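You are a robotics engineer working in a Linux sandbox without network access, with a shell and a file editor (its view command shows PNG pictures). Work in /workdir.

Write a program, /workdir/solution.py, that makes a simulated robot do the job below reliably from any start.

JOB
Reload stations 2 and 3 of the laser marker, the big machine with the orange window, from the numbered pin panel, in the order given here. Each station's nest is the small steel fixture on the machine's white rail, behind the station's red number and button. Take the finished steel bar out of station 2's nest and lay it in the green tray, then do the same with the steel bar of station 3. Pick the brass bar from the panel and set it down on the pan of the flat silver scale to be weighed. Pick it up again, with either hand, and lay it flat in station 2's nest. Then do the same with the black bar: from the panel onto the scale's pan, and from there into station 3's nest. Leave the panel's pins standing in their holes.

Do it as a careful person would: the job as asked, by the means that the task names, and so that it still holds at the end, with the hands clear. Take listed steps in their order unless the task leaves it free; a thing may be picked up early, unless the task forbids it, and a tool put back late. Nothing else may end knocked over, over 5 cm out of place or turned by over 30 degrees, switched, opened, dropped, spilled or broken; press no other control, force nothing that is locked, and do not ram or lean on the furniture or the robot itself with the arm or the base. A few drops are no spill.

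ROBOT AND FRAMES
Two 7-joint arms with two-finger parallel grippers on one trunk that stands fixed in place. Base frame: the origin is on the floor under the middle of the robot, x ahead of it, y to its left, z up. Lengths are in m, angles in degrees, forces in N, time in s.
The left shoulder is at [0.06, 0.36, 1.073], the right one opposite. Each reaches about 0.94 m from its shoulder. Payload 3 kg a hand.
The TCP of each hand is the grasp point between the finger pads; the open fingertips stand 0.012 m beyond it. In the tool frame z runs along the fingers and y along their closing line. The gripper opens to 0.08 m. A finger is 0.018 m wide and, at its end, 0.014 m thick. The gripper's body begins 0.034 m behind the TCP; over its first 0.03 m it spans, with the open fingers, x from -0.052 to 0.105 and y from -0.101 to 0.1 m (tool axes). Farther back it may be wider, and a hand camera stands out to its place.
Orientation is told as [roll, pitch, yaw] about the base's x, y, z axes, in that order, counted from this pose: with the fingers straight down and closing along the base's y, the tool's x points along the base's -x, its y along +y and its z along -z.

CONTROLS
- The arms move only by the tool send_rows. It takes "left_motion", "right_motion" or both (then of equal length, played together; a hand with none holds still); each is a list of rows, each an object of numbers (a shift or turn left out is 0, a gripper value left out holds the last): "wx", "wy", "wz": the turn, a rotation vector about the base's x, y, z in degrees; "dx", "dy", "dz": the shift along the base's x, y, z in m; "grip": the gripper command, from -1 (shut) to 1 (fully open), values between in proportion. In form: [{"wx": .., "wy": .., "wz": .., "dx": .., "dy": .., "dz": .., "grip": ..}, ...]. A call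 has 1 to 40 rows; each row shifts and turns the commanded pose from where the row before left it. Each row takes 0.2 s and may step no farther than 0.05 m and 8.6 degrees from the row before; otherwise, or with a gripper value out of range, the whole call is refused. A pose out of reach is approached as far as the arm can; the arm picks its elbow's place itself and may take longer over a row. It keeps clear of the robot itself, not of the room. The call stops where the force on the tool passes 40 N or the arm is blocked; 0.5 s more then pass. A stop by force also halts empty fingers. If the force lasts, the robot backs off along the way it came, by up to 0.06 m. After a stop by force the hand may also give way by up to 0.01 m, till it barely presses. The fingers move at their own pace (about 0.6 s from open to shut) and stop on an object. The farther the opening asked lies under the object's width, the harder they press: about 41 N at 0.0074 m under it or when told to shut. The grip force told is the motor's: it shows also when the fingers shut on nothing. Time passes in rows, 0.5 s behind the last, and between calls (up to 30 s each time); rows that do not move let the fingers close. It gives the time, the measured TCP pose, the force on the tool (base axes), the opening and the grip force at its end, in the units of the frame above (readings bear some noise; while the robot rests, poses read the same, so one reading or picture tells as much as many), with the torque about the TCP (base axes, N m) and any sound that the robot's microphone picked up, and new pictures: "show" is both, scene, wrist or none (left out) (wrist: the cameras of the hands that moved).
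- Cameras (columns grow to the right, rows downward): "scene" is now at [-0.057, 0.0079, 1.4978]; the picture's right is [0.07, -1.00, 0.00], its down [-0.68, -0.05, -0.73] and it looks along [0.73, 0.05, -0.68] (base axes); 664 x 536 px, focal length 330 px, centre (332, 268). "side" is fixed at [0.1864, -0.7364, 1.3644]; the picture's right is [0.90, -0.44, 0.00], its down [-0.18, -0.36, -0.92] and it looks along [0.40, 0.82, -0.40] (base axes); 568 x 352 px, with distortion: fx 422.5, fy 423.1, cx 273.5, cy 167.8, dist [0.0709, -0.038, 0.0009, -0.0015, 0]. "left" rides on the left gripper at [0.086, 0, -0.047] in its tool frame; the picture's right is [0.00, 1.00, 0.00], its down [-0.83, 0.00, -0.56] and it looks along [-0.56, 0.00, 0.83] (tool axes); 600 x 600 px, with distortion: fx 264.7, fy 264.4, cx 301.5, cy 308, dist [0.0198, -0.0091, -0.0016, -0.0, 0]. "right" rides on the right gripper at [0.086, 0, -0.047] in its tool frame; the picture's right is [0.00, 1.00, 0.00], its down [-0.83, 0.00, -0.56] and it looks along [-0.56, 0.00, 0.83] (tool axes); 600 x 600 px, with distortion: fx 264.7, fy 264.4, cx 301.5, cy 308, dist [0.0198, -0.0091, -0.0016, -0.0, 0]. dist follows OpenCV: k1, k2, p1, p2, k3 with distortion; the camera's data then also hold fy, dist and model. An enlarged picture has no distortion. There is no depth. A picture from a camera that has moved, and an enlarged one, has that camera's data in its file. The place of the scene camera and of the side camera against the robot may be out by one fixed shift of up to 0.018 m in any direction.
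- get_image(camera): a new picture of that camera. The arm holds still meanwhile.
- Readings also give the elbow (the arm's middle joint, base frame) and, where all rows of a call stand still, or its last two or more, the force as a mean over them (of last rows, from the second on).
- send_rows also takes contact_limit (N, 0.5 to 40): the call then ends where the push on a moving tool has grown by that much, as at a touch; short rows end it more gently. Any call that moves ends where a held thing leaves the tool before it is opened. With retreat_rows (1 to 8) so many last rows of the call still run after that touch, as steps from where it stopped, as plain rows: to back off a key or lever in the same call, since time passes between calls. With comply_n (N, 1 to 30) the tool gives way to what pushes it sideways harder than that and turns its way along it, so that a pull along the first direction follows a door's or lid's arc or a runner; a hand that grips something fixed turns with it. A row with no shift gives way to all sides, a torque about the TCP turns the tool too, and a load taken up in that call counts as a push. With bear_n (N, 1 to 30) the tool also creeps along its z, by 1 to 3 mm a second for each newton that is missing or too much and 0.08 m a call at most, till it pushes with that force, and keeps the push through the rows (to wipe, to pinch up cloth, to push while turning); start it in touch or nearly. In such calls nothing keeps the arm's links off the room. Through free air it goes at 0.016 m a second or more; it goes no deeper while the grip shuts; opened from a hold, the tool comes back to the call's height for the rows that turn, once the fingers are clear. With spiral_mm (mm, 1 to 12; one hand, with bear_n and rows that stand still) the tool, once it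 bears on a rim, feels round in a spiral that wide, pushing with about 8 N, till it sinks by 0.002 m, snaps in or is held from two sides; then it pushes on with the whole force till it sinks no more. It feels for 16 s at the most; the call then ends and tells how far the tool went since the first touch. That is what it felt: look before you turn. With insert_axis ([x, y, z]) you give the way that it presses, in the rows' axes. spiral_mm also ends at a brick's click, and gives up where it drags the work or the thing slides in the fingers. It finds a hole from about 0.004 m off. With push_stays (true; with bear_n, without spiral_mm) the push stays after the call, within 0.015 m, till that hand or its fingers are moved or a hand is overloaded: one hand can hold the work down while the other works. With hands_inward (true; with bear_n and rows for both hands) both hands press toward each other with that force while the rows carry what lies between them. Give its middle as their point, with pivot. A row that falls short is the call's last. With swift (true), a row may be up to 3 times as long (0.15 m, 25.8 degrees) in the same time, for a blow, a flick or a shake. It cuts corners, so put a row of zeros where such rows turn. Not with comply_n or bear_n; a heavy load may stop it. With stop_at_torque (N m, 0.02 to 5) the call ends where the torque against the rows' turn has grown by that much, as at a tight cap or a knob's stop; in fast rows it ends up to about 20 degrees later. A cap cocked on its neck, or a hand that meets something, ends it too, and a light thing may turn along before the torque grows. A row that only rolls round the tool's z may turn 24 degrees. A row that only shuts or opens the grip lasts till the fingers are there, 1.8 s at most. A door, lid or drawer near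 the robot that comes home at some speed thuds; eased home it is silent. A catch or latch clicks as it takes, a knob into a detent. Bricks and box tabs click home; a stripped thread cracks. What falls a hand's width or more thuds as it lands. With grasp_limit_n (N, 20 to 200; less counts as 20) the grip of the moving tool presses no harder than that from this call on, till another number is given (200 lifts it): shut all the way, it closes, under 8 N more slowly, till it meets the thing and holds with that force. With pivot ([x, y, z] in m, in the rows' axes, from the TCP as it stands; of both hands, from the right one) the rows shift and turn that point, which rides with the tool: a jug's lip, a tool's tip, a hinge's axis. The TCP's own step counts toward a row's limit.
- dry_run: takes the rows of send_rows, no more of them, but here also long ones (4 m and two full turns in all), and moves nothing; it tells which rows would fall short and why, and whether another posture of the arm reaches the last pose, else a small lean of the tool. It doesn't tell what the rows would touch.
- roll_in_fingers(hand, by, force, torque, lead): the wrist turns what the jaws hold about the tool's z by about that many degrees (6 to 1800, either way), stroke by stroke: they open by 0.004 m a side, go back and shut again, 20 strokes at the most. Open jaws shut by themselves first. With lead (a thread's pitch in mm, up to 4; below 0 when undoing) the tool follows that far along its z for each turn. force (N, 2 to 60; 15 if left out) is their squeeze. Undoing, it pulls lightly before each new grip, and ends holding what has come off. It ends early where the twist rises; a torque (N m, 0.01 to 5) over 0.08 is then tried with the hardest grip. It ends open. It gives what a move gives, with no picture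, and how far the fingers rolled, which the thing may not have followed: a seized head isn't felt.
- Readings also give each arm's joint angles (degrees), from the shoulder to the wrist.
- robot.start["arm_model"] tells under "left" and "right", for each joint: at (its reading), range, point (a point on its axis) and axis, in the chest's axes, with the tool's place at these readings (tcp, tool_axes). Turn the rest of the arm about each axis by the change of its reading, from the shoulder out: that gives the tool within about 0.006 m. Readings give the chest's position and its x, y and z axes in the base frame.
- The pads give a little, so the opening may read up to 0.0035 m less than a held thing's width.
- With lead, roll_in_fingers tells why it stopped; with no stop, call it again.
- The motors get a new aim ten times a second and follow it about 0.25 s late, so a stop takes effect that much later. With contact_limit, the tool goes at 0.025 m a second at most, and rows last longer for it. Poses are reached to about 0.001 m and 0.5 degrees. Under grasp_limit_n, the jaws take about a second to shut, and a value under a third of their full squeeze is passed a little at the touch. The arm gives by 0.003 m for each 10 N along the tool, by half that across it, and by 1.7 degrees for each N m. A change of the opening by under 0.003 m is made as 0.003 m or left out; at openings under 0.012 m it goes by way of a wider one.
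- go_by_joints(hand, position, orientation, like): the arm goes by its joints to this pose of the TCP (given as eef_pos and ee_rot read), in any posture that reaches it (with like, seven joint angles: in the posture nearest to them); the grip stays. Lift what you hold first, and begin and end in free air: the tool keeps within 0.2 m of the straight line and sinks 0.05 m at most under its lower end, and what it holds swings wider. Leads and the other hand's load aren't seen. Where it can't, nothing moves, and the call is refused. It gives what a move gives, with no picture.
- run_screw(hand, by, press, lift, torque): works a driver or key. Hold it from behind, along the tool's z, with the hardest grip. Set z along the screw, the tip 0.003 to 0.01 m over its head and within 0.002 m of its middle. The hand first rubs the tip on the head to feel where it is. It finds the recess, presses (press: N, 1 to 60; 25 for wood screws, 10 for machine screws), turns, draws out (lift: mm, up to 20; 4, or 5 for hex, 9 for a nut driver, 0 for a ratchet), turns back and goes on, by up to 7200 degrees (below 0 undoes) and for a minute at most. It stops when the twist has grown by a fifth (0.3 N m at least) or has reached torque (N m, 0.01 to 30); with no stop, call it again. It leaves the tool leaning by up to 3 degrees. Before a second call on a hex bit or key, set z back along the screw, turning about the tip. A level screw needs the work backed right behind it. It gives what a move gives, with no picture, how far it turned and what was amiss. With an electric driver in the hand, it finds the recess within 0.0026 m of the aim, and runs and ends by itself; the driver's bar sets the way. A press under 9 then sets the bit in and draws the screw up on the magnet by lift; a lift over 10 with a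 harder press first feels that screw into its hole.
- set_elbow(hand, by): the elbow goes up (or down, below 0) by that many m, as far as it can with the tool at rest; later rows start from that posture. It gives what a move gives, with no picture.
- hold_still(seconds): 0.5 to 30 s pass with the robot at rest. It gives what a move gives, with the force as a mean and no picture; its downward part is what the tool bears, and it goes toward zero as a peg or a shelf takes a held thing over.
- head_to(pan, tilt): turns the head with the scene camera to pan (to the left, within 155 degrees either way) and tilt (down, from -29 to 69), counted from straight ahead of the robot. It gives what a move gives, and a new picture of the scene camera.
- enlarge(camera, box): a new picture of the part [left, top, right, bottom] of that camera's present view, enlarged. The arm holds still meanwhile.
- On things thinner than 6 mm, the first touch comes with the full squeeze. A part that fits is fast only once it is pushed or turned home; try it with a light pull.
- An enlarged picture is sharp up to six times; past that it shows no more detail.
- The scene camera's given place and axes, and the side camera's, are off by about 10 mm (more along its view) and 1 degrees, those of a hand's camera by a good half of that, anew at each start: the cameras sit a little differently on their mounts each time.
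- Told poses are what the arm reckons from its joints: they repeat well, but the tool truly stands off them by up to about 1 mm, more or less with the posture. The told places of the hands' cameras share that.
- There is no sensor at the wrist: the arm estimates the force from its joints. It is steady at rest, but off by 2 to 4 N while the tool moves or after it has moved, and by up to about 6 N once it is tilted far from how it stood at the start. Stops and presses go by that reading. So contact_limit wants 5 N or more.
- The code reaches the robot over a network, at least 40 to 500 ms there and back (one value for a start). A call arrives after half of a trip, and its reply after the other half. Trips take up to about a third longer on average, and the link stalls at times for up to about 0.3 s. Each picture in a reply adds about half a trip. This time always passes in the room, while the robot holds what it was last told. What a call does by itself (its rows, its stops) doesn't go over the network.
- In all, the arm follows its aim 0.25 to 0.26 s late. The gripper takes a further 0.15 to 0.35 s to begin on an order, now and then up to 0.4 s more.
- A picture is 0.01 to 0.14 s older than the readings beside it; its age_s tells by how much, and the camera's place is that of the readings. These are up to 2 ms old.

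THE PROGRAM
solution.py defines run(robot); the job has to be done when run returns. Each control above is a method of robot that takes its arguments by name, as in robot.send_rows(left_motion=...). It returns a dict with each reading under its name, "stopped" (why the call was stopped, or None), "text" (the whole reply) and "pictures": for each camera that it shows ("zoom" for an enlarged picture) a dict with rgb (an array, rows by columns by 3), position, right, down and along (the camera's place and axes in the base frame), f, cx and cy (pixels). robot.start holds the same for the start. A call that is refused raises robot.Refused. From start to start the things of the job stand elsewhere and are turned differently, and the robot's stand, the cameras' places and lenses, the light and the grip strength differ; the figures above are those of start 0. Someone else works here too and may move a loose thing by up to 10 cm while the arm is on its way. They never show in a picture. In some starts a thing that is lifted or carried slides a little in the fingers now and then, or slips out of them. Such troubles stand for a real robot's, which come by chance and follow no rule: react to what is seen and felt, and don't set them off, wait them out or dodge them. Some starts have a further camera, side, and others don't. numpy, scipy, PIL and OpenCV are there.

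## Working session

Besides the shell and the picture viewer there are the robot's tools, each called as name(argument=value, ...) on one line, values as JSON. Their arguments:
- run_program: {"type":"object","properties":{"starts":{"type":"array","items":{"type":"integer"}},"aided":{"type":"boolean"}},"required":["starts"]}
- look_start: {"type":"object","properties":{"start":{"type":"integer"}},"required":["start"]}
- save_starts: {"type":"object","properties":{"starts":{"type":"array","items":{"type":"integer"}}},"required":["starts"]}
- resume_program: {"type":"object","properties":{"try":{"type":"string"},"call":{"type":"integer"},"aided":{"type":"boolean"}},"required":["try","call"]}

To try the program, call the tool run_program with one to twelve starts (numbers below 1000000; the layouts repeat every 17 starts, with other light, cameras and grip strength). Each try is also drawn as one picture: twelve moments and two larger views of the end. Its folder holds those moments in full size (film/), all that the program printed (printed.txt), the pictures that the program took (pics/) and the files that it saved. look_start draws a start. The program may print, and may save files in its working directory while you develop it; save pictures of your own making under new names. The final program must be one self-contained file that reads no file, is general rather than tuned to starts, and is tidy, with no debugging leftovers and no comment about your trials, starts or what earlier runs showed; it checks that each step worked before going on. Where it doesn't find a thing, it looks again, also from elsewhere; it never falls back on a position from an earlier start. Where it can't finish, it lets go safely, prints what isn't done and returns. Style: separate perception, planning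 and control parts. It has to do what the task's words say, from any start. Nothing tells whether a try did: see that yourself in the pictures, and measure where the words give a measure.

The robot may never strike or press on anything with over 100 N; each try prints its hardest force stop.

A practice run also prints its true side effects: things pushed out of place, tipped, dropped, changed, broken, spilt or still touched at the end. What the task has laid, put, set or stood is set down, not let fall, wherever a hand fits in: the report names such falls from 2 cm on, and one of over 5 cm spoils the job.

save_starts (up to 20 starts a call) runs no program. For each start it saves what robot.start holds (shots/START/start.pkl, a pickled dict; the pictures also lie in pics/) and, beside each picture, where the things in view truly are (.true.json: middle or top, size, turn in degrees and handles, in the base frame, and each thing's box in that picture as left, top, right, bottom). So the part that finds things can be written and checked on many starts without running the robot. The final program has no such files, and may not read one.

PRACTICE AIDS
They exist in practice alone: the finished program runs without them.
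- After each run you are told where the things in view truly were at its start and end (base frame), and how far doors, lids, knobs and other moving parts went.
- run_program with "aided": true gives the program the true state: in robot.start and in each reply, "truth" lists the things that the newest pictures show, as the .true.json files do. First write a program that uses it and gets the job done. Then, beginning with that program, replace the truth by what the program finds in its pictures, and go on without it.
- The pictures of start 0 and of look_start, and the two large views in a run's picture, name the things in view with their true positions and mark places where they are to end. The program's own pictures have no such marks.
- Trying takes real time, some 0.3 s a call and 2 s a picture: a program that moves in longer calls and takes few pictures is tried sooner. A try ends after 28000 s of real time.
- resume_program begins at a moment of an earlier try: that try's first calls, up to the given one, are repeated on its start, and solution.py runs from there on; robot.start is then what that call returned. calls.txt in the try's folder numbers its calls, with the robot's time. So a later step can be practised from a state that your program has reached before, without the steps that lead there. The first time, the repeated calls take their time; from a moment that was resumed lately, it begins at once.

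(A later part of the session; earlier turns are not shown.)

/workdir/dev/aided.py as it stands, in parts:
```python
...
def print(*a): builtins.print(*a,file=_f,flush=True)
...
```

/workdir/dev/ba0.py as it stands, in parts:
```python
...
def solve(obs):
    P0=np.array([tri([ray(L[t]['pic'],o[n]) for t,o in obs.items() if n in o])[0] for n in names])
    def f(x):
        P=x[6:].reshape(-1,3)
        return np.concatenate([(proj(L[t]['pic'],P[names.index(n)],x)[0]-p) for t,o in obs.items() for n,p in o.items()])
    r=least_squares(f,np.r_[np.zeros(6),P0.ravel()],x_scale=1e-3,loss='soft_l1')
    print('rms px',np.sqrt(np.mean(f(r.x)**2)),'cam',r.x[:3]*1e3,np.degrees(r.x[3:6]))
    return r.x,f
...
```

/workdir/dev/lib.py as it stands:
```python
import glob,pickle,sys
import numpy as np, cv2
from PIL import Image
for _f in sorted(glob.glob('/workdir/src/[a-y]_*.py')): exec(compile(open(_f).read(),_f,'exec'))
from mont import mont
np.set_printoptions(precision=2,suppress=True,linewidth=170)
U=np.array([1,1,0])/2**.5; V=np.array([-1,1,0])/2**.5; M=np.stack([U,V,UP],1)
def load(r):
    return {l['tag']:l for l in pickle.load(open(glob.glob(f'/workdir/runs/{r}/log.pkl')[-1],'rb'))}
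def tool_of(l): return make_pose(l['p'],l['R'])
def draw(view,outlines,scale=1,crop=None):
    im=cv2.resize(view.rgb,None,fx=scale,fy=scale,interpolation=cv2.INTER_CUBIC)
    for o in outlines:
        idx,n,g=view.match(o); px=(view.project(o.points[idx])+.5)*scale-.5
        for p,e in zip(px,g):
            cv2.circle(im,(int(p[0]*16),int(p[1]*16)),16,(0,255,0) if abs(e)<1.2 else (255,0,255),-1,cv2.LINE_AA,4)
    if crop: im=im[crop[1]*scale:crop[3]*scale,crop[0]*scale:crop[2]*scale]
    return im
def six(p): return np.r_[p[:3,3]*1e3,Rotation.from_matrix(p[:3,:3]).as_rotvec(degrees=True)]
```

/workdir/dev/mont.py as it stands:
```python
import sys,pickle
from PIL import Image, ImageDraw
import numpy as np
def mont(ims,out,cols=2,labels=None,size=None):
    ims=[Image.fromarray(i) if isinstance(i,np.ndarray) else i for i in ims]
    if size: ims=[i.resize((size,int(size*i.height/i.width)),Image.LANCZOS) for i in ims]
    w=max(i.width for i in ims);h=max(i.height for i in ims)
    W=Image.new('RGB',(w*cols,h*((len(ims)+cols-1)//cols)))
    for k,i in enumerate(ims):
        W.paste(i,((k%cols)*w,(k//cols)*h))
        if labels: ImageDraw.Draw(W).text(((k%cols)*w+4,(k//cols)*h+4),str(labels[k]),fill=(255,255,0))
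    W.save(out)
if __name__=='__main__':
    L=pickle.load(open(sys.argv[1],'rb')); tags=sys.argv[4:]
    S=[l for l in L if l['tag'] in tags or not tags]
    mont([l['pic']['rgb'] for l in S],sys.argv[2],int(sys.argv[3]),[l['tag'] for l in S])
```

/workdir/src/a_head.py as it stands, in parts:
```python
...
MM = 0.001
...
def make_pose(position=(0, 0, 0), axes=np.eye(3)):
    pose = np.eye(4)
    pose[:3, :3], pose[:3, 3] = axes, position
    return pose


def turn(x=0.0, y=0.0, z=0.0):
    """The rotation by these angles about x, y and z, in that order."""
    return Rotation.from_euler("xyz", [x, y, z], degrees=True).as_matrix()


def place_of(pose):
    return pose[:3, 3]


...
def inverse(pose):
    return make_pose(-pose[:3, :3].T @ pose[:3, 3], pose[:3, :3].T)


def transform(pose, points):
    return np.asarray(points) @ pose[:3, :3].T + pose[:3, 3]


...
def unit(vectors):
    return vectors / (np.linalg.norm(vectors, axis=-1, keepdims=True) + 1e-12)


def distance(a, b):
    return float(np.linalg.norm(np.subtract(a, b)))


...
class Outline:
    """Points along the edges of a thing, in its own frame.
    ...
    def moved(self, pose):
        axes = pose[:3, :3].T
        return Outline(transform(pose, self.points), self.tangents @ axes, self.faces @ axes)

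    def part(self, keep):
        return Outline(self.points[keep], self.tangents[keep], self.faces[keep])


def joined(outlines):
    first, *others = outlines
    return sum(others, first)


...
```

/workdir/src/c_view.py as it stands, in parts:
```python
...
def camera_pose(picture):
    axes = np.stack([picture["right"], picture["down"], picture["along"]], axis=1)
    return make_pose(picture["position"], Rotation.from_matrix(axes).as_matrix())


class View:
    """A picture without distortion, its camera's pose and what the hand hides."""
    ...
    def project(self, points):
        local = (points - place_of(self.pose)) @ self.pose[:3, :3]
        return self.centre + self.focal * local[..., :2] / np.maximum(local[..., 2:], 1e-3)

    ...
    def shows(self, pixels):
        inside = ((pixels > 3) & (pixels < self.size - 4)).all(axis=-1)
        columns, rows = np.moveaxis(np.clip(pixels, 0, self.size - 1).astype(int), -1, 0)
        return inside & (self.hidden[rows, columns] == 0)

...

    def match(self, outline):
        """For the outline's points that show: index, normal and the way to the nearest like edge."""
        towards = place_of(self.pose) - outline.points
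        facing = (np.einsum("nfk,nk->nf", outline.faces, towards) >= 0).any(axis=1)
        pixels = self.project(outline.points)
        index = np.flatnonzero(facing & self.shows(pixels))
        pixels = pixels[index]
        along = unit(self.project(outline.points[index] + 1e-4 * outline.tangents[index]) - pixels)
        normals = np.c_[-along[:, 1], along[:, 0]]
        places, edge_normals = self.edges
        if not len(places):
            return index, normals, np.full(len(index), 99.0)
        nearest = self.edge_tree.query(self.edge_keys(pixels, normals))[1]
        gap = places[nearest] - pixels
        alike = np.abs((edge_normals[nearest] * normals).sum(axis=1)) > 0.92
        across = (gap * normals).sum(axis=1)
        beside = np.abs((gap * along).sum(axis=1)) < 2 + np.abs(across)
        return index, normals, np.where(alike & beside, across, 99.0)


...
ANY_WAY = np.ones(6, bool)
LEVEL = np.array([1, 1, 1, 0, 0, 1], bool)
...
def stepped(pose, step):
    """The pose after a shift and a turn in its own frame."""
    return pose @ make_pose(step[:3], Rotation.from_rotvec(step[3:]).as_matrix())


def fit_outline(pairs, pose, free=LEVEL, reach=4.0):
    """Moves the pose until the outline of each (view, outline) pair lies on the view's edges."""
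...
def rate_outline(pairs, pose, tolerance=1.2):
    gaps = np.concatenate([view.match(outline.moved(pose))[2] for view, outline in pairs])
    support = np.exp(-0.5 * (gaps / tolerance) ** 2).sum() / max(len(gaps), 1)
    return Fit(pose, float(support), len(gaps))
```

View /tmp/a.png

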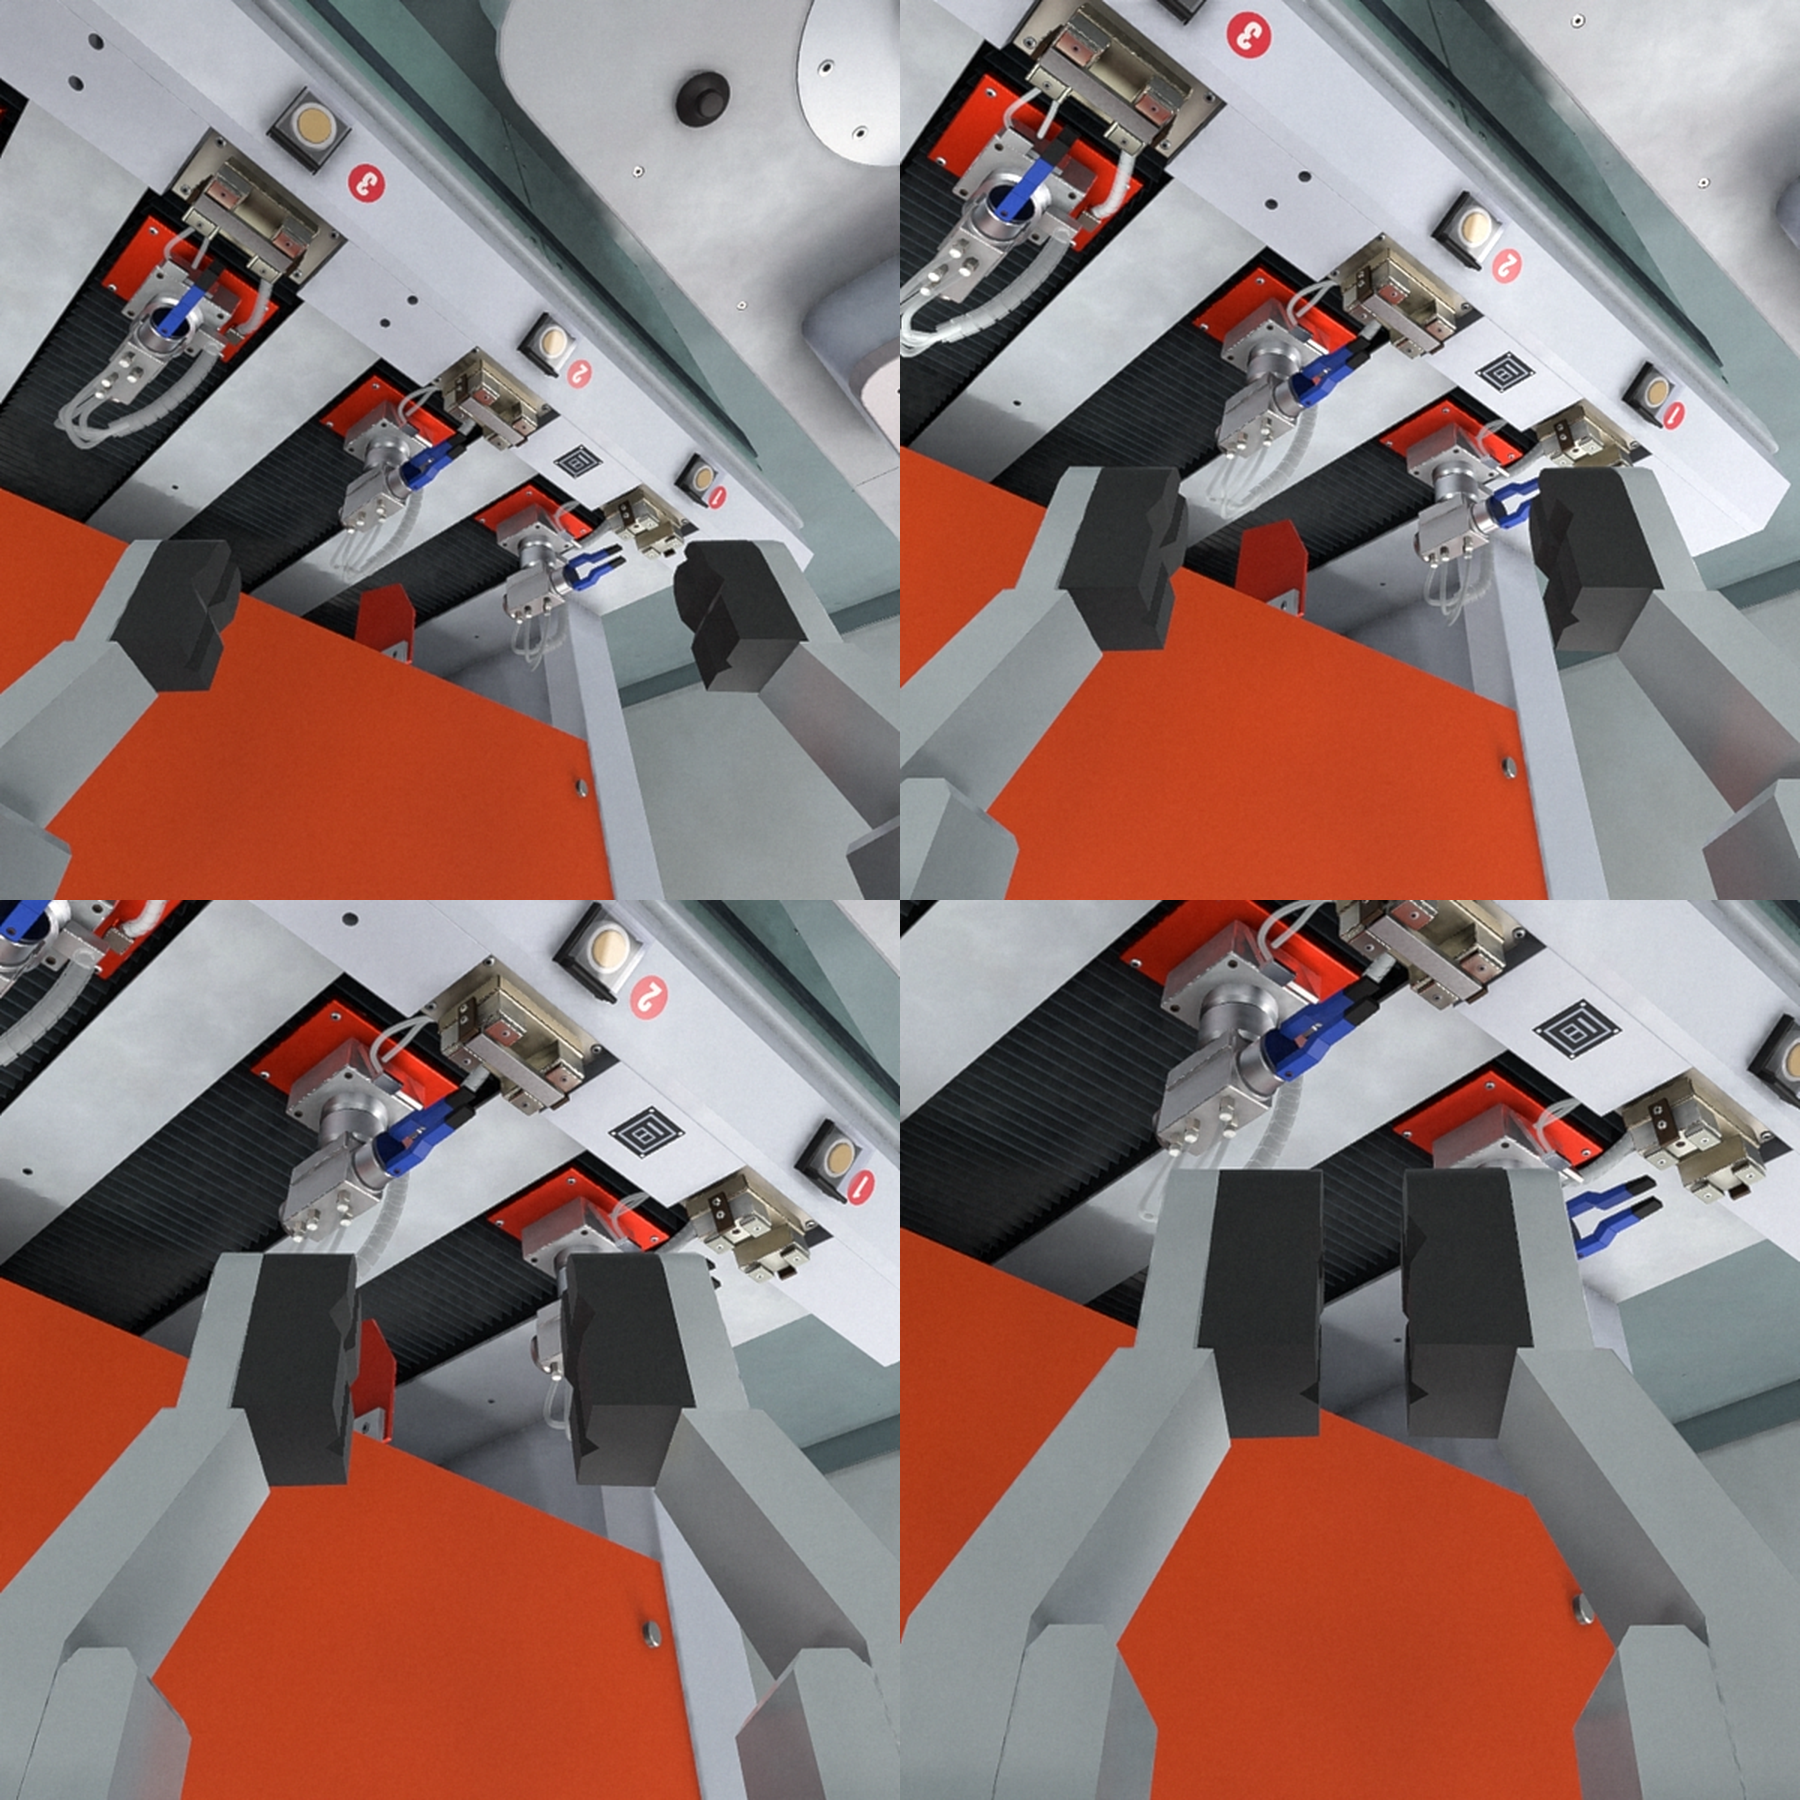

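```bash
cd /workdir; cat > dev/fing0.py <<'E'
from lib import *
L=load('009_start0'); x,_=pickle.load(open('dev/cal0.pkl','rb'))
X=make_pose(x[:3],Rotation.from_rotvec(x[3:6]).as_matrix())
C={8:((900,900),dict(A=(1219,1170),B=(1197,1348),C=(1214,1351),D=(1231,1438),E=(1319,1436),F=(1169,1170),G=(1136,1347),H=(1119,1348),I=(908,1617),J=(1231,1445),K=(1117,1644),L=(1031,1617),M=(1043,1625),N=(1101,1625),T=(1321,1170),P=(1157,1728))),
24:((0,900),dict(A=(262,1253),B=(231,1407),C=(245,1410),D=(270,1486),E=(347,1484),F=(219,1253),G=(178,1407),H=(162,1409),J=(270,1492),K=(153,1678),L=(66,1641),M=(80,1648),N=(130,1648),T=(352,1254),P=(191,1736))),
52:((900,0),dict(A=(1092,467),B=(1059,586),C=(1073,589),D=(1103,651),E=(1162,649),F=(1068,467),G=(1016,586),H=(1004,588),J=(1103,655),K=(987,812),M=(902,778),N=(944,778),T=(1172,467),P=(1019,849))),
80:((0,0),dict(A=(158,540),B=(112,640),C=(123,643),D=(160,691),E=(209,690),F=(134,540),G=(77,640),H=(65,642),J=(158,695),K=(45,828),T=(224,540),P=(72,854)))}
for n in 'ABCDEFGHJKLMNTP':
    rays=[]
    for g,(o,d) in C.items():
        if n not in d: continue
        l=L['right_g%d'%g]; v=View(l['pic'],inverse(tool_of(l))@camera_pose(l['pic'])@X)
        px=(np.array(d[n])-o+.5)/1.5-.5
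        rays.append((place_of(v.pose)+[0,l['open']/2,0],v.ray(px)))
    A=sum(np.eye(3)-np.outer(d,d) for t,d in rays); b=sum((np.eye(3)-np.outer(d,d))@t for t,d in rays)
    p=np.linalg.solve(A,b); print(n,p*1e3,np.array([np.linalg.norm(np.cross(p-t,d)) for t,d in rays])*1e3)
print(inverse(tool_of(l))@camera_pose(l['pic'])*1e3)
E
python3 dev/fing0.py
```

```text
A [10.99 -8.81 10.18] [0.15 0.19 0.62 0.38]
B [ 9.01 -8.99 -4.22] [0.2  0.08 0.24 0.05]
C [ 7.99 -7.77 -4.08] [0.13 0.09 0.23 0.05]
D [-8.12 -7.58 -4.48] [0.08 0.05 0.03 0.14]
E [-7.56  0.49 -4.53] [0.1  0.1  0.13 0.12]
F [  8.64 -13.91  11.71] [0.14 0.05 0.07 0.08]
G [  9.3  -13.87  -4.31] [0.14 0.11 0.24 0.07]
H [  9.65 -15.13  -4.64] [0.05 0.09 0.18 0.05]
J [-7.85 -7.44 -5.1 ] [0.11 0.07 0.09 0.12]
K [ -5.45 -14.48 -20.26] [1.06 0.23 0.51 0.78]
L [ 10.   -17.39 -21.15] [0.01 0.01]
M [ 12.09 -15.77 -21.99] [0.2  0.3  0.13]
N [ 11.25 -12.33 -21.82] [0.17 0.25 0.11]
T [ 7.25  0.46 12.51] [0.13 0.09 0.27 0.2 ]
P [ -9.39 -11.23 -22.98] [0.1  0.03 0.05 0.13]
[[  -0.06 -827.05 -562.13   86.4 ]
 [1000.     -0.1     0.03    1.19]
 [  -0.08 -562.13  827.05  -47.1 ]
 [   0.      0.      0.   1000.  ]]
```

```bash
cd /workdir; cat > dev/t1.py <<'E'
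from lib import *
for r in ['009_start0','009_start3','007_start4']:
  L=load(r)
  for k,(t,l) in enumerate(L.items()):
    if 'start_' in t or 'scene' in t or k>24: continue
    c=inverse(tool_of(l))@camera_pose(l['pic'])
    print(r,t,l['open'],c[:3,3]*1e3,np.degrees(np.arctan2(c[0,2],c[2,2])).round(2),(np.degrees(c[[0,2],0])).round(2))
E
python3 dev/t1.py | awk 'NR<=12 || (NR>21&&NR<30) || NR>50'
```

```text
009_start0 right_g80 0.08 [ 86.4    1.19 -47.1 ] -34.2 [-0. -0.]
009_start0 right_g52 0.052 [ 86.4    1.19 -47.1 ] -34.2 [-0. -0.]
009_start0 right_g24 0.024 [ 86.4    1.19 -47.1 ] -34.2 [-0. -0.]
009_start0 right_g8 0.008 [ 86.4    1.09 -47.1 ] -34.2 [-0. -0.]
009_start0 left_g80 0.08 [ 85.9   0.6 -46.7] -34.25 [0.01 0.02]
009_start0 left_g52 0.052 [ 85.9   0.6 -46.7] -34.25 [0.01 0.02]
009_start0 left_g24 0.024 [ 85.9   0.6 -46.7] -34.25 [0.01 0.02]
009_start0 left_g8 0.008 [ 85.9   0.6 -46.7] -34.25 [0.01 0.02]
009_start0 left_scan0 0.024 [ 85.68   1.05 -47.05] -34.19 [-0.02  0.01]
009_start0 left_panel 0.024 [ 85.65   1.05 -46.96] -34.19 [-0.02  0.01]
009_start0 left_scan1 0.024 [ 85.39   1.15 -47.33] -34.13 [-0.15  0.04]
009_start0 left_scale 0.024 [ 85.07   1.29 -47.21] -34.1 [-0.21  0.04]
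009_start3 right_g80 0.0801 [ 84.62  -0.05 -47.65] -34.29 [-0.04 -0.09]
009_start3 right_g52 0.052 [ 84.62  -0.05 -47.55] -34.29 [-0.04 -0.09]
009_start3 right_g24 0.024 [ 84.62  -0.05 -47.65] -34.29 [-0.04 -0.09]
009_start3 right_g8 0.008 [ 84.62  -0.05 -47.65] -34.29 [-0.04 -0.09]
009_start3 left_g80 0.0801 [ 85.   -0.5 -46.9] -34.25 [-0.08 -0.1 ]
009_start3 left_g52 0.052 [ 85.   -0.5 -46.9] -34.25 [-0.08 -0.1 ]
009_start3 left_g24 0.024 [ 85.   -0.5 -46.9] -34.25 [-0.08 -0.1 ]
009_start3 left_g8 0.008 [ 85.   -0.5 -46.9] -34.25 [-0.08 -0.1 ]
007_start4 right_survey2 0.08 [ 86.58  -0.26 -46.65] -34.11 [ 0.03 -0.13]
007_start4 s2_pick0_far 0.0262 [ 86.98   1.37 -47.12] -34.25 [-0.08 -0.03]
007_start4 s2_pick0_farz 0.0262 [ 87.17   1.37 -46.96] -34.3 [-0.09  0.04]
007_start4 s2_pick0_hover 0.0262 [ 86.8    0.72 -47.66] -34.22 [-0.1  -0.08]
007_start4 s2_pick0_held 0.012 [ 87.03   0.65 -47.61] -34.2 [-0.12 -0.08]
007_start4 s2_put0_far 0.012 [ 86.83   1.33 -48.01] -34.27 [-0.   -0.08]
007_start4 s2_put0_hover 0.012 [ 86.96   0.86 -47.46] -34.13 [-0.11 -0.08]
007_start4 s2_put0_after 0.024 [ 87.24   0.95 -47.67] -34.22 [-0.1  0. ]
007_start4 s3_pick0_far 0.027 [ 86.94   0.92 -47.15] -34.21 [-0.04 -0.01]
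007_start4 s3_pick0_farz 0.027 [ 87.01   0.99 -47.15] -34.21 [-0.04  0.01]
007_start4 s3_pick0_hover 0.027 [ 86.87   0.48 -46.95] -34.23 [-0.  -0.1]
007_start4 s3_pick0_held 0.0123 [ 86.87   0.91 -47.65] -34.21 [-0.03 -0.1 ]
007_start4 s3_put0_far 0.0123 [ 87.23   0.55 -46.86] -34.24 [-0.04 -0.1 ]
```

```bash
cd /workdir; cat > dev/fing1.py <<'E'
from lib import *
from scipy.optimize import least_squares
from scipy.sparse import lil_matrix
# +y finger, y from the pad's face
S0=np.array([
 [(9.1,9.3,11.2),(9.0,9.45,-3.9)],   # pad boundary
 [(9,1,11.7),(9,13,11.7)],           # tip
 [(9.0,14.3,10.5),(9.2,14.3,-3.8)],  # outer
 [(7.5,8.2,-4.1),(-7.5,8.05,-4.45)], # rear face outer
 [(-8,1,-4.5),(-8,7.5,-4.5)],        # rear far
 [(-7.85,8.2,-5.8),(-7.0,14.6,-20.5)],# inner far
 [(9.65,15.9,-5),(10.5,24.2,-20)],   # outer slope
 [(8.3,8.7,-5),(10,17.4,-20.5)],     # crease
 [(11.5,13,-21.9),(11.5,16,-21.9)],  # knuckle
 ],float)
def outline(S,opening,step=.5):
    parts=[]
    for sg in (1,-1):
        for k,(a,b) in enumerate(S):
            n=max(2,round(distance(*S0[k])/step)); sh=(np.arange(n)[:,None]+.5)/n
            a=(a+[0,opening*500,0])*[1,sg,1]; b=(b+[0,opening*500,0])*[1,sg,1]
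            parts.append(Outline((a+sh*(b-a))*MM,b-a))
    return joined(parts)
def cams():
    out=[]
    for r in sorted(glob.glob('runs/009_*')):
        L=load(r[5:])
        for s in ('right','left'):
            ls=[L['%s_g%d'%(s,g)] for g in (80,52,24,8)]
            out.append((r[5:]+s,inverse(tool_of(ls[0]))@camera_pose(ls[0]['pic']),ls))
    return out
def coarse(views,outs):
    best=[]
    for dx in np.arange(-12,13,3)*MM:
        for dy in np.arange(-12,13,3)*MM:
            for dz in (-6*MM,0,6*MM):
                c=views[0].pose[:3,:3]
                p=make_pose(c@[dx,dy,dz]); best.append((rate_outline(list(zip(views,outs)),p,6).support,p))
    best.sort(key=lambda b:-b[0])
    return max((fit_outline(list(zip(views,outs)),p,ANY_WAY,10) for _,p in best[:4]),key=lambda f:f.support)
if __name__=='__main__':
    C=cams(); VW=[]; P=[]
    for name,told,ls in C:
        vs=[View(l['pic'],told) for l in ls]
        f=coarse(vs[2:3],[outline(S0,ls[2]['open'],1)])
        f=fit_outline([(v,outline(S0,l['open'])) for v,l in zip(vs,ls)],f.pose,ANY_WAY,5)
        print(name,round(f.support,2),six(inverse(told)@inverse(f.pose)@told)); VW.append(vs); P.append(f.pose)
    S=S0.copy()
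    for it in range(5):
        obs=[]
        for c,(vs,(name,told,ls)) in enumerate(zip(VW,C)):
            for v,l in zip(vs,ls):
                o=outline(S,l['open']).moved(P[c]); idx,n,g=v.match(o); k=np.abs(g)<(4 if it<2 else 1.5)
                obs.append((c,v,l['open'],idx[k],n[k],(v.project(o.points[idx[k]])*n[k]).sum(1)+g[k]))
        def f(x):
            S1=x[:S.size].reshape(S.shape); Q=[stepped(p,d*[1e-3,1e-3,1e-3,1e-2,1e-2,1e-2]) for p,d in zip(P,x[S.size:].reshape(-1,6))]
            O0=outline(S1,0).points; sg=np.sign(np.arange(len(O0))*-1+len(O0)/2-.5)
            r=[(v.project(transform(Q[c],O0[idx]+np.outer(sg[idx],[0,op/2,0])))*n).sum(1)-t for c,v,op,idx,n,t in obs]
            e=np.array([six(inverse(told)@inverse(q)@told) for q,(_,told,_) in zip(Q,C)])
            return np.concatenate(r+[(S1-S0).ravel()*.5,[e[:,3].mean()*30,(S1[0,:,0].mean()-9)*30,(S1[1,:,2].mean()-11.8)*30]])
        x=np.r_[S.ravel(),np.zeros(6*len(C))]
        r0=f(x); J=np.stack([(f(x+1e-4*e)-r0)/1e-4 for e in np.eye(len(x))],1)
        w=1/(1+(r0/.7)**2); w[-S.size-3:]=1
        x=x-np.linalg.solve(J.T@(w[:,None]*J),J.T@(w*r0))
        print('rms',np.sqrt(np.mean(f(x)[:-S.size-3]**2)),len(r0))
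        S=x[:S.size].reshape(S.shape); P=[stepped(p,d*[1e-3,1e-3,1e-3,1e-2,1e-2,1e-2]) for p,d in zip(P,x[S.size:].reshape(-1,6))]
    print(S.reshape(-1,6))
    for p,vs,(name,told,ls) in zip(P,VW,C):
        sub=[fit_outline([(vs[k],outline(S,ls[k]['open'])) for k in ks],p,ANY_WAY,2) for ks in ((0,2),(1,3))]
        print(name,six(inverse(told)@inverse(p)@told),round(sub[0].support,2),six(inverse(sub[0].pose)@sub[1].pose))
    pickle.dump((S,{n:inverse(p)@told for p,(n,told,_) in zip(P,C)}),open('dev/fing.pkl','wb'))
    mont([draw(VW[c][k],[outline(S,C[c][2][k]['open']).moved(P[c])],2,(0,200,600,600)) for c,k in((0,0),(0,3),(5,1),(5,2))],'/tmp/a.png',2,size=900)
E
time python3 dev/fing1.py
```

```text
009_start0right 0.72 [-2.03 -4.48  5.81  0.05 -0.   -0.06]
009_start0left 0.72 [ 5.72  1.27 -1.08  0.49  0.37  0.16]
009_start11right 0.75 [ 0.73 -3.   -2.15  0.72  0.04 -0.2 ]
009_start11left 0.31 [-5.96  3.73  6.19  3.31  4.97 -1.88]
009_start12right 0.71 [ 1.15 -0.9   0.46 -0.09  0.03 -0.79]
009_start12left 0.69 [-2.13  2.43  3.89  0.71 -0.19 -0.  ]
009_start13right 0.77 [ -3.36  -3.13 -11.1    1.05  -0.19   0.42]
009_start13left 0.68 [-1.9   1.04  5.67  0.13  0.22  0.63]
009_start14right 0.74 [ 1.   -1.99 -1.74  0.95  0.18 -0.69]
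009_start14left 0.68 [-1.86  2.97  6.33  0.29 -0.03 -0.45]
009_start3right 0.74 [ 0.83 -3.17 -1.17  0.47  0.18 -0.26]
009_start3left 0.73 [ 0.06 -5.29  2.34  1.3  -0.62 -0.6 ]
009_start6right 0.2 [18.65  0.01  3.03  3.74 -3.74  4.01]
009_start6left 0.67 [ 3.33 -3.69  4.13  0.38 -0.45 -0.06]
009_start9right 0.76 [ -0.26  -1.15 -10.57   0.63  -0.37  -0.45]
009_start9left 0.74 [ 4.68 -3.15 -6.93  0.14  0.18 -0.33]
rms 0.8424119997651177 25086
rms 0.7247547568634704 25224
rms 0.3923748721030197 23905
rms 0.3859250515327515 24015
rms 0.3739809895539384 24253
[[  8.8    9.45  11.29   9.2    9.4   -3.79]
 [  6.77   1.24  12.08   7.75  13.14  11.52]
 [  8.71  14.32  10.49   9.11  14.37  -3.8 ]
 [  7.51   8.01  -5.17  -7.49   8.01  -5.32]
 [ -8.52   0.99  -4.77  -8.53   7.49  -4.92]
 [ -9.05   8.47  -5.78  -8.56  15.69 -20.14]
 [  9.23  15.68  -5.17  10.89  24.1  -20.01]
 [  9.26   8.06  -5.27  10.75  16.93 -20.7 ]
 [ 10.8   12.99 -22.01  10.76  15.99 -21.99]]
009_start0right [-1.97 -5.54  5.97 -0.99 -0.04 -0.05] 0.93 [ 0.02  0.01 -0.01 -0.01 -0.02 -0.01]
009_start0left [ 5.42  0.51 -1.21 -0.17  0.48  0.04] 0.91 [ 0.02  0.   -0.    0.02 -0.01 -0.01]
009_start11right [ 0.78 -4.42 -1.8  -0.45  0.   -0.21] 0.94 [ 0.01  0.01  0.01 -0.02  0.01 -0.02]
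009_start11left [-5.45  2.51  7.04  1.82  4.55 -1.72] 0.33 [0.06 0.02 0.02 0.14 0.26 0.38]
009_start12right [ 1.11 -1.65  0.42 -0.77  0.01 -0.85] 0.91 [ 0.08  0.   -0.04  0.    0.03 -0.01]
009_start12left [-2.07  1.7   3.84  0.02 -0.23  0.03] 0.92 [ 0.09  0.01 -0.04  0.01  0.09  0.05]
009_start13right [ -3.22  -4.   -11.19   0.4   -0.26   0.45] 0.94 [ 0.12  0.01 -0.05 -0.01  0.03  0.01]
009_start13left [-1.86  0.24  5.65 -0.68  0.23  0.69] 0.93 [ 0.08 -0.   -0.04  0.    0.01  0.  ]
009_start14right [ 1.04 -2.72 -1.81  0.32  0.14 -0.7 ] 0.92 [ 0.03  0.01 -0.01 -0.02  0.02 -0.06]
009_start14left [-1.89  1.72  6.54 -0.9  -0.03 -0.48] 0.9 [ 0.02 -0.   -0.    0.    0.04 -0.02]
009_start3right [ 0.81 -3.93 -1.2  -0.2   0.17 -0.29] 0.91 [ 0.06  0.01 -0.01  0.    0.01  0.01]
009_start3left [ 0.11 -6.6   2.68  0.07 -0.61 -0.53] 0.91 [ 0.07  0.   -0.02  0.01  0.   -0.02]
009_start6right [18.18 -1.52  3.21  2.56 -3.56  3.75] 0.27 [ 0.15 -0.58 -0.02 -0.04 -1.69 -1.03]
009_start6left [ 3.14 -4.63  4.17 -0.51 -0.39 -0.16] 0.86 [ 0.16  0.   -0.07 -0.01  0.02  0.04]
009_start9right [ -0.28  -2.   -10.69  -0.03  -0.38  -0.48] 0.91 [ 0.01  0.01 -0.01 -0.01 -0.05  0.02]
009_start9left [ 4.47 -3.89 -7.02 -0.47  0.25 -0.4 ] 0.9 [ 0.04 -0.   -0.    0.02  0.02  0.04]
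real	0m20.892s
user	0m19.784s
sys	0m0.932s
```

View /tmp/a.png

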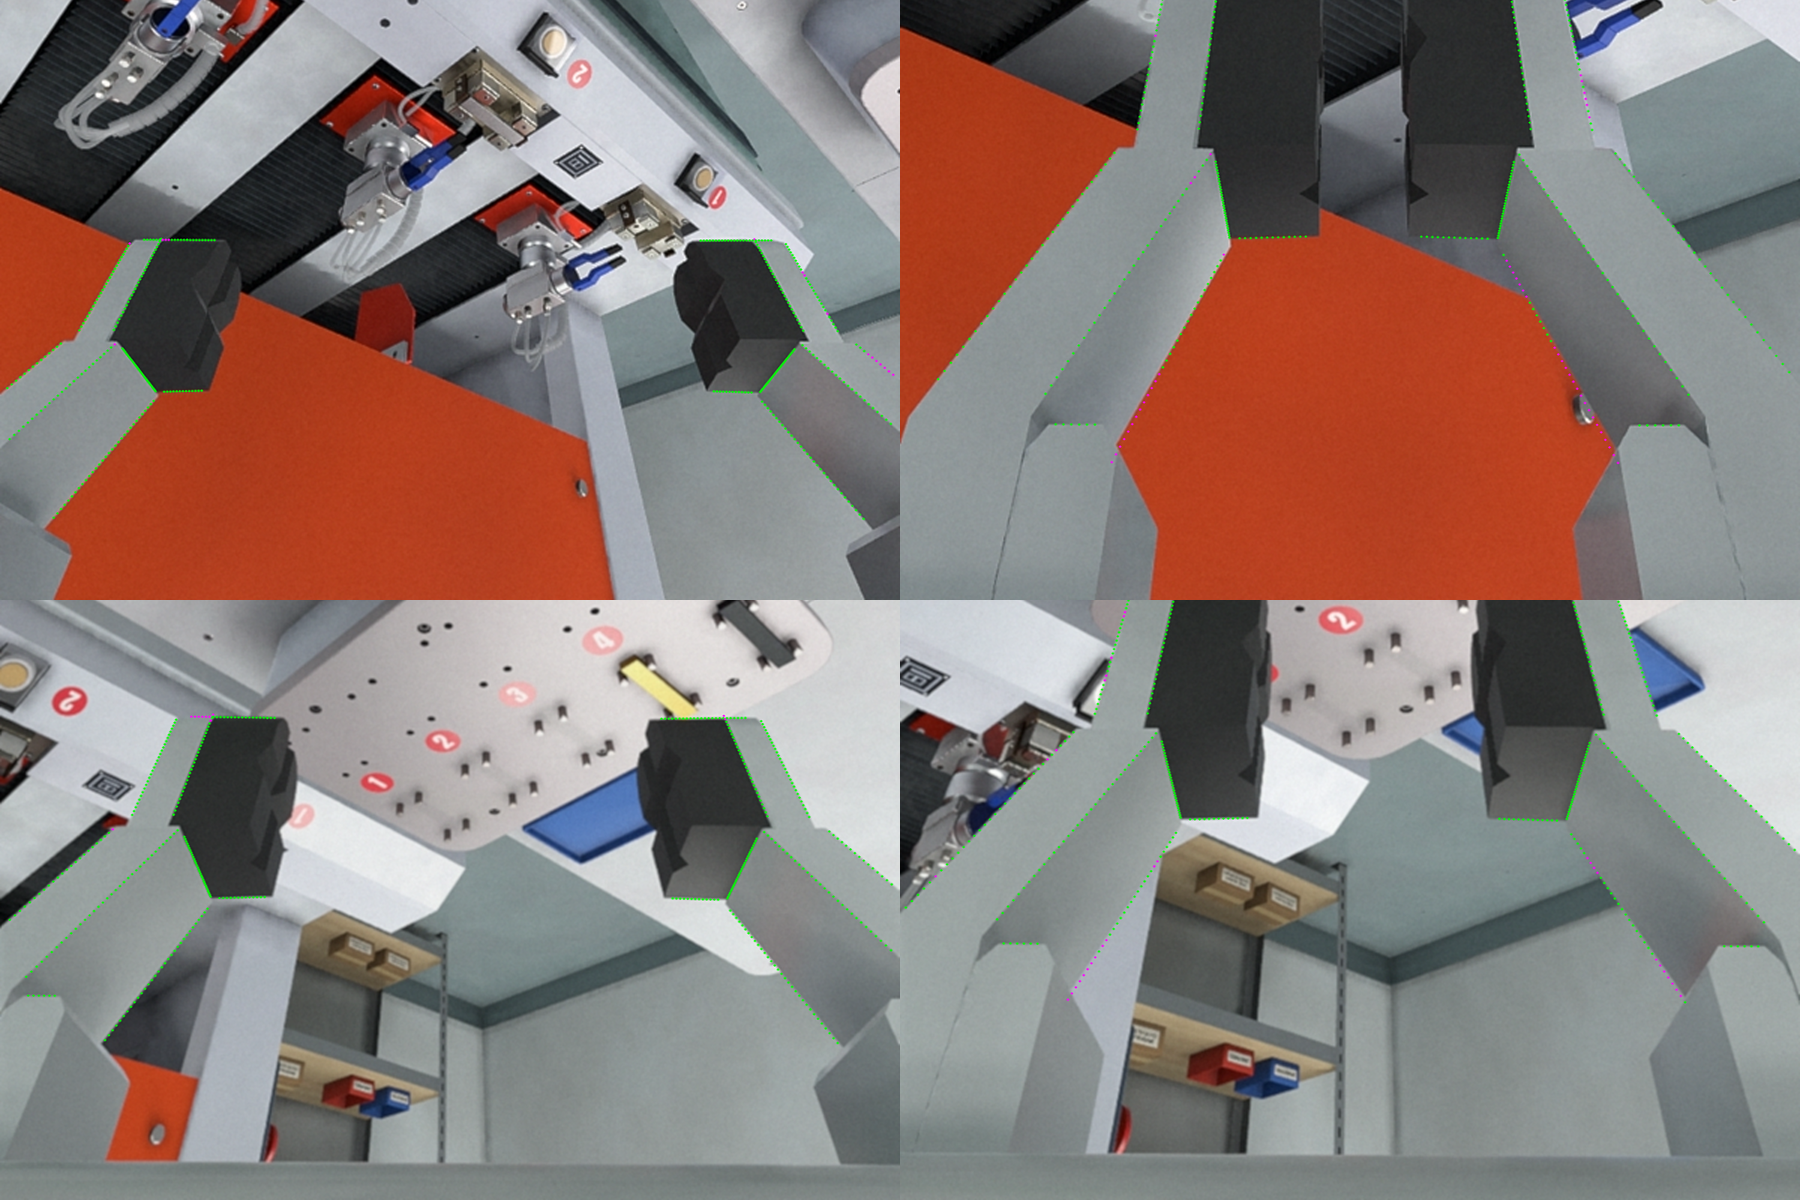

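```bash
cd /workdir; cat >> src/c_view.py <<'E'
def edge_map(view, plane, pixels, normals, half, cell):
    """Lays edge points of a view on the plane's grid: complex, with doubled angles."""
    def on_plane(pixels):
        camera = inverse(plane) @ view.pose
        rays = np.c_[(pixels - view.centre) / view.focal, np.ones(len(pixels))] @ camera[:3, :3].T
        reach = -camera[2, 3] / rays[:, 2]
        return (camera[:2, 3] + rays[:, :2] * np.where(reach > 0, reach, 1e3)[:, None]) @ [1, 1j]

    places = on_plane(pixels)
    ways = on_plane(pixels + 0.1 * np.c_[-normals[:, 1], normals[:, 0]]) - places
    cells = np.round(np.c_[places.imag, places.real] / cell).astype(int) + half
    inside = ((cells >= 0) & (cells <= 2 * half)).all(axis=1)
    grid = np.zeros((2 * half + 1, 2 * half + 1), np.complex64)
    lengths = np.minimum(10 * np.abs(ways) / cell, 1)
    np.add.at(grid, tuple(cells[inside].T), (lengths * np.exp(2j * np.angle(ways)))[inside])
    return np.dstack([grid.real, grid.imag]) / np.maximum(np.abs(grid), 1)[..., None]


def search_outline(view, outline, guess, radius, cell, headings=(0,), heights=(0,), count=6):
    """The poses that best suit the view's edges, within a radius in the xy plane of the guess."""
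    extent = int(1.3 * np.linalg.norm(outline.points, axis=1).max() / cell) + 2
    spread = int(radius / cell)
    pixels, normals = view.edges
    keep = view.shows(pixels)
    found = []
    for height in heights:
        plane = guess @ make_pose((0, 0, height))
        edges = edge_map(view, plane, pixels[keep], normals[keep], spread + extent, cell)
        edges = cv2.GaussianBlur(edges, (0, 0), 0.9)
        for heading in headings:
            placed = outline.moved(plane @ make_pose(axes=turn(z=heading)))
            placed = placed.part(placed.facing(place_of(view.pose)))
            shape = edge_map(view, plane, *view.trace(placed), extent, cell)
            shape /= np.linalg.norm(shape, axis=2, keepdims=True) + 1e-6
            scores = cv2.matchTemplate(edges, shape, cv2.TM_CCORR) / np.square(shape).sum()
            rows, columns = np.nonzero(scores == cv2.dilate(scores, np.ones((3, 3))))
            for best in np.argsort(-scores[rows, columns])[:count]:
                shift = (np.array([columns[best], rows[best], spread]) - spread) * cell
                found.append((scores[rows[best], columns[best]], plane @ make_pose(shift, turn(z=heading))))
    found.sort(key=lambda entry: -entry[0])
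    return [pose for _, pose in found[:count]]


def best_fit(pairs, poses, free=LEVEL, reach=4.0):
    return max((fit_outline(pairs, pose, free, reach) for pose in poses), key=lambda fit: fit.support)


E
python3 - <<'E'
s=open('/workdir/src/c_view.py').read()
a=s.index('    def match(self, outline):'); b=s.index('        places, edge_normals = self.edges')
s=s[:a]+'''    def trace(self, outline):
        """The outline in the picture: pixels and normals."""
        pixels = self.project(outline.points)
        along = unit(self.project(outline.points + 1e-4 * outline.tangents) - pixels)
        return pixels, np.c_[-along[:, 1], along[:, 0]]

    def match(self, outline):
        """For the outline's points that show: index, normal and the way to the nearest like edge."""
        pixels, normals = self.trace(outline)
        index = np.flatnonzero(outline.facing(place_of(self.pose)) & self.shows(pixels))
        pixels, normals = pixels[index], normals[index]
'''+s[b:]
s=s.replace("beside = np.abs((gap * along).sum(axis=1)) < 2 + np.abs(across)","beside = np.abs(gap[:, 0] * normals[:, 1] - gap[:, 1] * normals[:, 0]) < 2 + np.abs(across)")
open('/workdir/src/c_view.py','w').write(s)
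s=open('/workdir/src/a_head.py').read()
s=s.replace('''self.faces[keep])
''','''self.faces[keep])

    def facing(self, eye):
        return (np.einsum("nfk,nk->nf", self.faces, eye - self.points) >= 0).any(axis=1)
''')
open('/workdir/src/a_head.py','w').write(s)
s=open('/workdir/dev/fing1.py').read()
a=s.index('def coarse'); b=s.index("if __name__")
s=s[:a]+'''def coarse(views,outs):
    v,o=views[0],outs[0]; plane=make_pose(axes=v.pose[:3,:3])
    ps=search_outline(v,o.moved(inverse(plane)),plane,.018,.8*MM,heights=np.arange(-18,19,3)*MM)
    return best_fit([(v,o)],[p@inverse(plane) for p in ps],ANY_WAY,6)
'''+s[b:]
s=s.replace("if __name__=='__main__':","if __name__=='__main__':\n    S0[:]=pickle.load(open('dev/fing.pkl','rb'))[0]; S0[5,1]=S0[5,0]+.9*(S0[5,1]-S0[5,0])").replace("ls[2]['open'],1)","ls[2]['open'],.5)")
open('/workdir/dev/fing1.py','w').write(s)
E
time python3 dev/fing1.py
```

```text
009_start0right 0.92 [-1.96 -5.55  5.98 -1.01 -0.04 -0.05]
009_start0left 0.92 [ 5.42  0.51 -1.21 -0.17  0.48  0.04]
009_start11right 0.94 [ 0.79 -4.44 -1.8  -0.47  0.   -0.2 ]
009_start11left 0.9 [ 0.67  1.88 13.07  0.06  0.06 -0.04]
009_start12right 0.9 [ 1.12 -1.66  0.43 -0.77  0.01 -0.85]
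009_start12left 0.91 [-2.06  1.7   3.84  0.02 -0.23  0.03]
009_start13right 0.93 [ -3.21  -4.01 -11.19   0.39  -0.26   0.45]
009_start13left 0.91 [-1.86  0.24  5.65 -0.68  0.23  0.69]
009_start14right 0.92 [ 1.05 -2.72 -1.81  0.32  0.14 -0.7 ]
009_start14left 0.9 [-1.88  1.71  6.54 -0.9  -0.03 -0.48]
009_start3right 0.92 [ 0.83 -3.94 -1.2  -0.21  0.16 -0.29]
009_start3left 0.92 [ 0.1  -6.61  2.69  0.06 -0.61 -0.53]
009_start6right 0.9 [ 1.82 -4.33 15.03 -1.01 -0.13  0.29]
009_start6left 0.86 [ 3.14 -4.64  4.18 -0.52 -0.39 -0.16]
009_start9right 0.91 [ -0.27  -2.01 -10.68  -0.03  -0.39  -0.48]
009_start9left 0.91 [ 4.47 -3.9  -7.02 -0.48  0.26 -0.4 ]
rms 0.40563869103171857 27057
rms 0.40003000733386124 27017
rms 0.3421015223316482 26773
rms 0.3422770034532019 26776
rms 0.34219676784110936 26773
[[  8.86   9.45  11.31   9.14   9.4   -3.78]
 [  6.68   1.25  12.09   7.68  13.15  11.51]
 [  8.78  14.3   10.49   9.07  14.37  -3.8 ]
 [  7.51   8.01  -5.25  -7.49   8.    -5.32]
 [ -8.51   0.99  -4.78  -8.6    7.49  -4.9 ]
 [ -8.81   8.33  -5.89  -9.81  15.49 -18.3 ]
 [  9.18  15.64  -5.2   10.76  24.06 -20.05]
 [  9.22   8.02  -5.3   10.6   16.89 -20.73]
 [ 10.63  12.99 -22.11  10.55  15.99 -22.08]]
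009_start0right [-1.94 -5.02  5.65 -0.66 -0.05 -0.04] 0.94 [ 0.01  0.01 -0.01 -0.02 -0.04 -0.04]
009_start0left [ 5.4   1.05 -1.49  0.16  0.49  0.03] 0.91 [ 0.01  0.    0.    0.02 -0.01 -0.  ]
009_start11right [ 0.81 -3.87 -2.12 -0.12 -0.01 -0.19] 0.95 [ 0.01  0.01  0.01 -0.02  0.01 -0.04]
009_start11left [ 0.68  2.34 12.81  0.39  0.06 -0.03] 0.92 [ 0.03  0.   -0.    0.    0.01  0.04]
009_start12right [ 1.14 -1.1   0.13 -0.43 -0.   -0.84] 0.91 [ 0.07  0.   -0.04 -0.01  0.01 -0.03]
009_start12left [-2.05  2.22  3.57  0.35 -0.24  0.03] 0.92 [ 0.08  0.01 -0.04  0.    0.07  0.04]
009_start13right [ -3.19  -3.38 -11.5    0.73  -0.27   0.46] 0.94 [ 0.12  0.01 -0.06 -0.01  0.01 -0.  ]
009_start13left [-1.86  0.76  5.37 -0.34  0.23  0.69] 0.93 [ 0.07 -0.   -0.04 -0.    0.01 -0.01]
009_start14right [ 1.08 -2.15 -2.11  0.66  0.13 -0.68] 0.93 [ 0.03  0.01 -0.01 -0.02  0.01 -0.07]
009_start14left [-1.87  2.2   6.28 -0.58 -0.03 -0.47] 0.92 [ 0.01 -0.   -0.    0.    0.04 -0.01]
009_start3right [ 0.84 -3.37 -1.5   0.13  0.15 -0.28] 0.93 [ 0.05  0.01 -0.01 -0.    0.01 -0.01]
009_start3left [ 0.12 -6.09  2.38  0.39 -0.61 -0.53] 0.93 [ 0.06  0.   -0.02  0.01  0.   -0.02]
009_start6right [ 1.85 -3.87 14.71 -0.67 -0.14  0.31] 0.94 [ 0.16  0.02 -0.06 -0.01 -0.01 -0.01]
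009_start6left [ 3.15 -4.11  3.86 -0.19 -0.39 -0.15] 0.88 [ 0.16  0.   -0.07 -0.02  0.01 -0.01]
009_start9right [ -0.26  -1.39 -10.98   0.31  -0.39  -0.47] 0.92 [ 0.    0.01 -0.01 -0.01 -0.06  0.01]
009_start9left [ 4.45 -3.3  -7.33 -0.14  0.26 -0.41] 0.92 [ 0.03 -0.   -0.    0.02  0.01  0.03]
real	0m19.833s
user	0m23.733s
sys	0m0.668s
```

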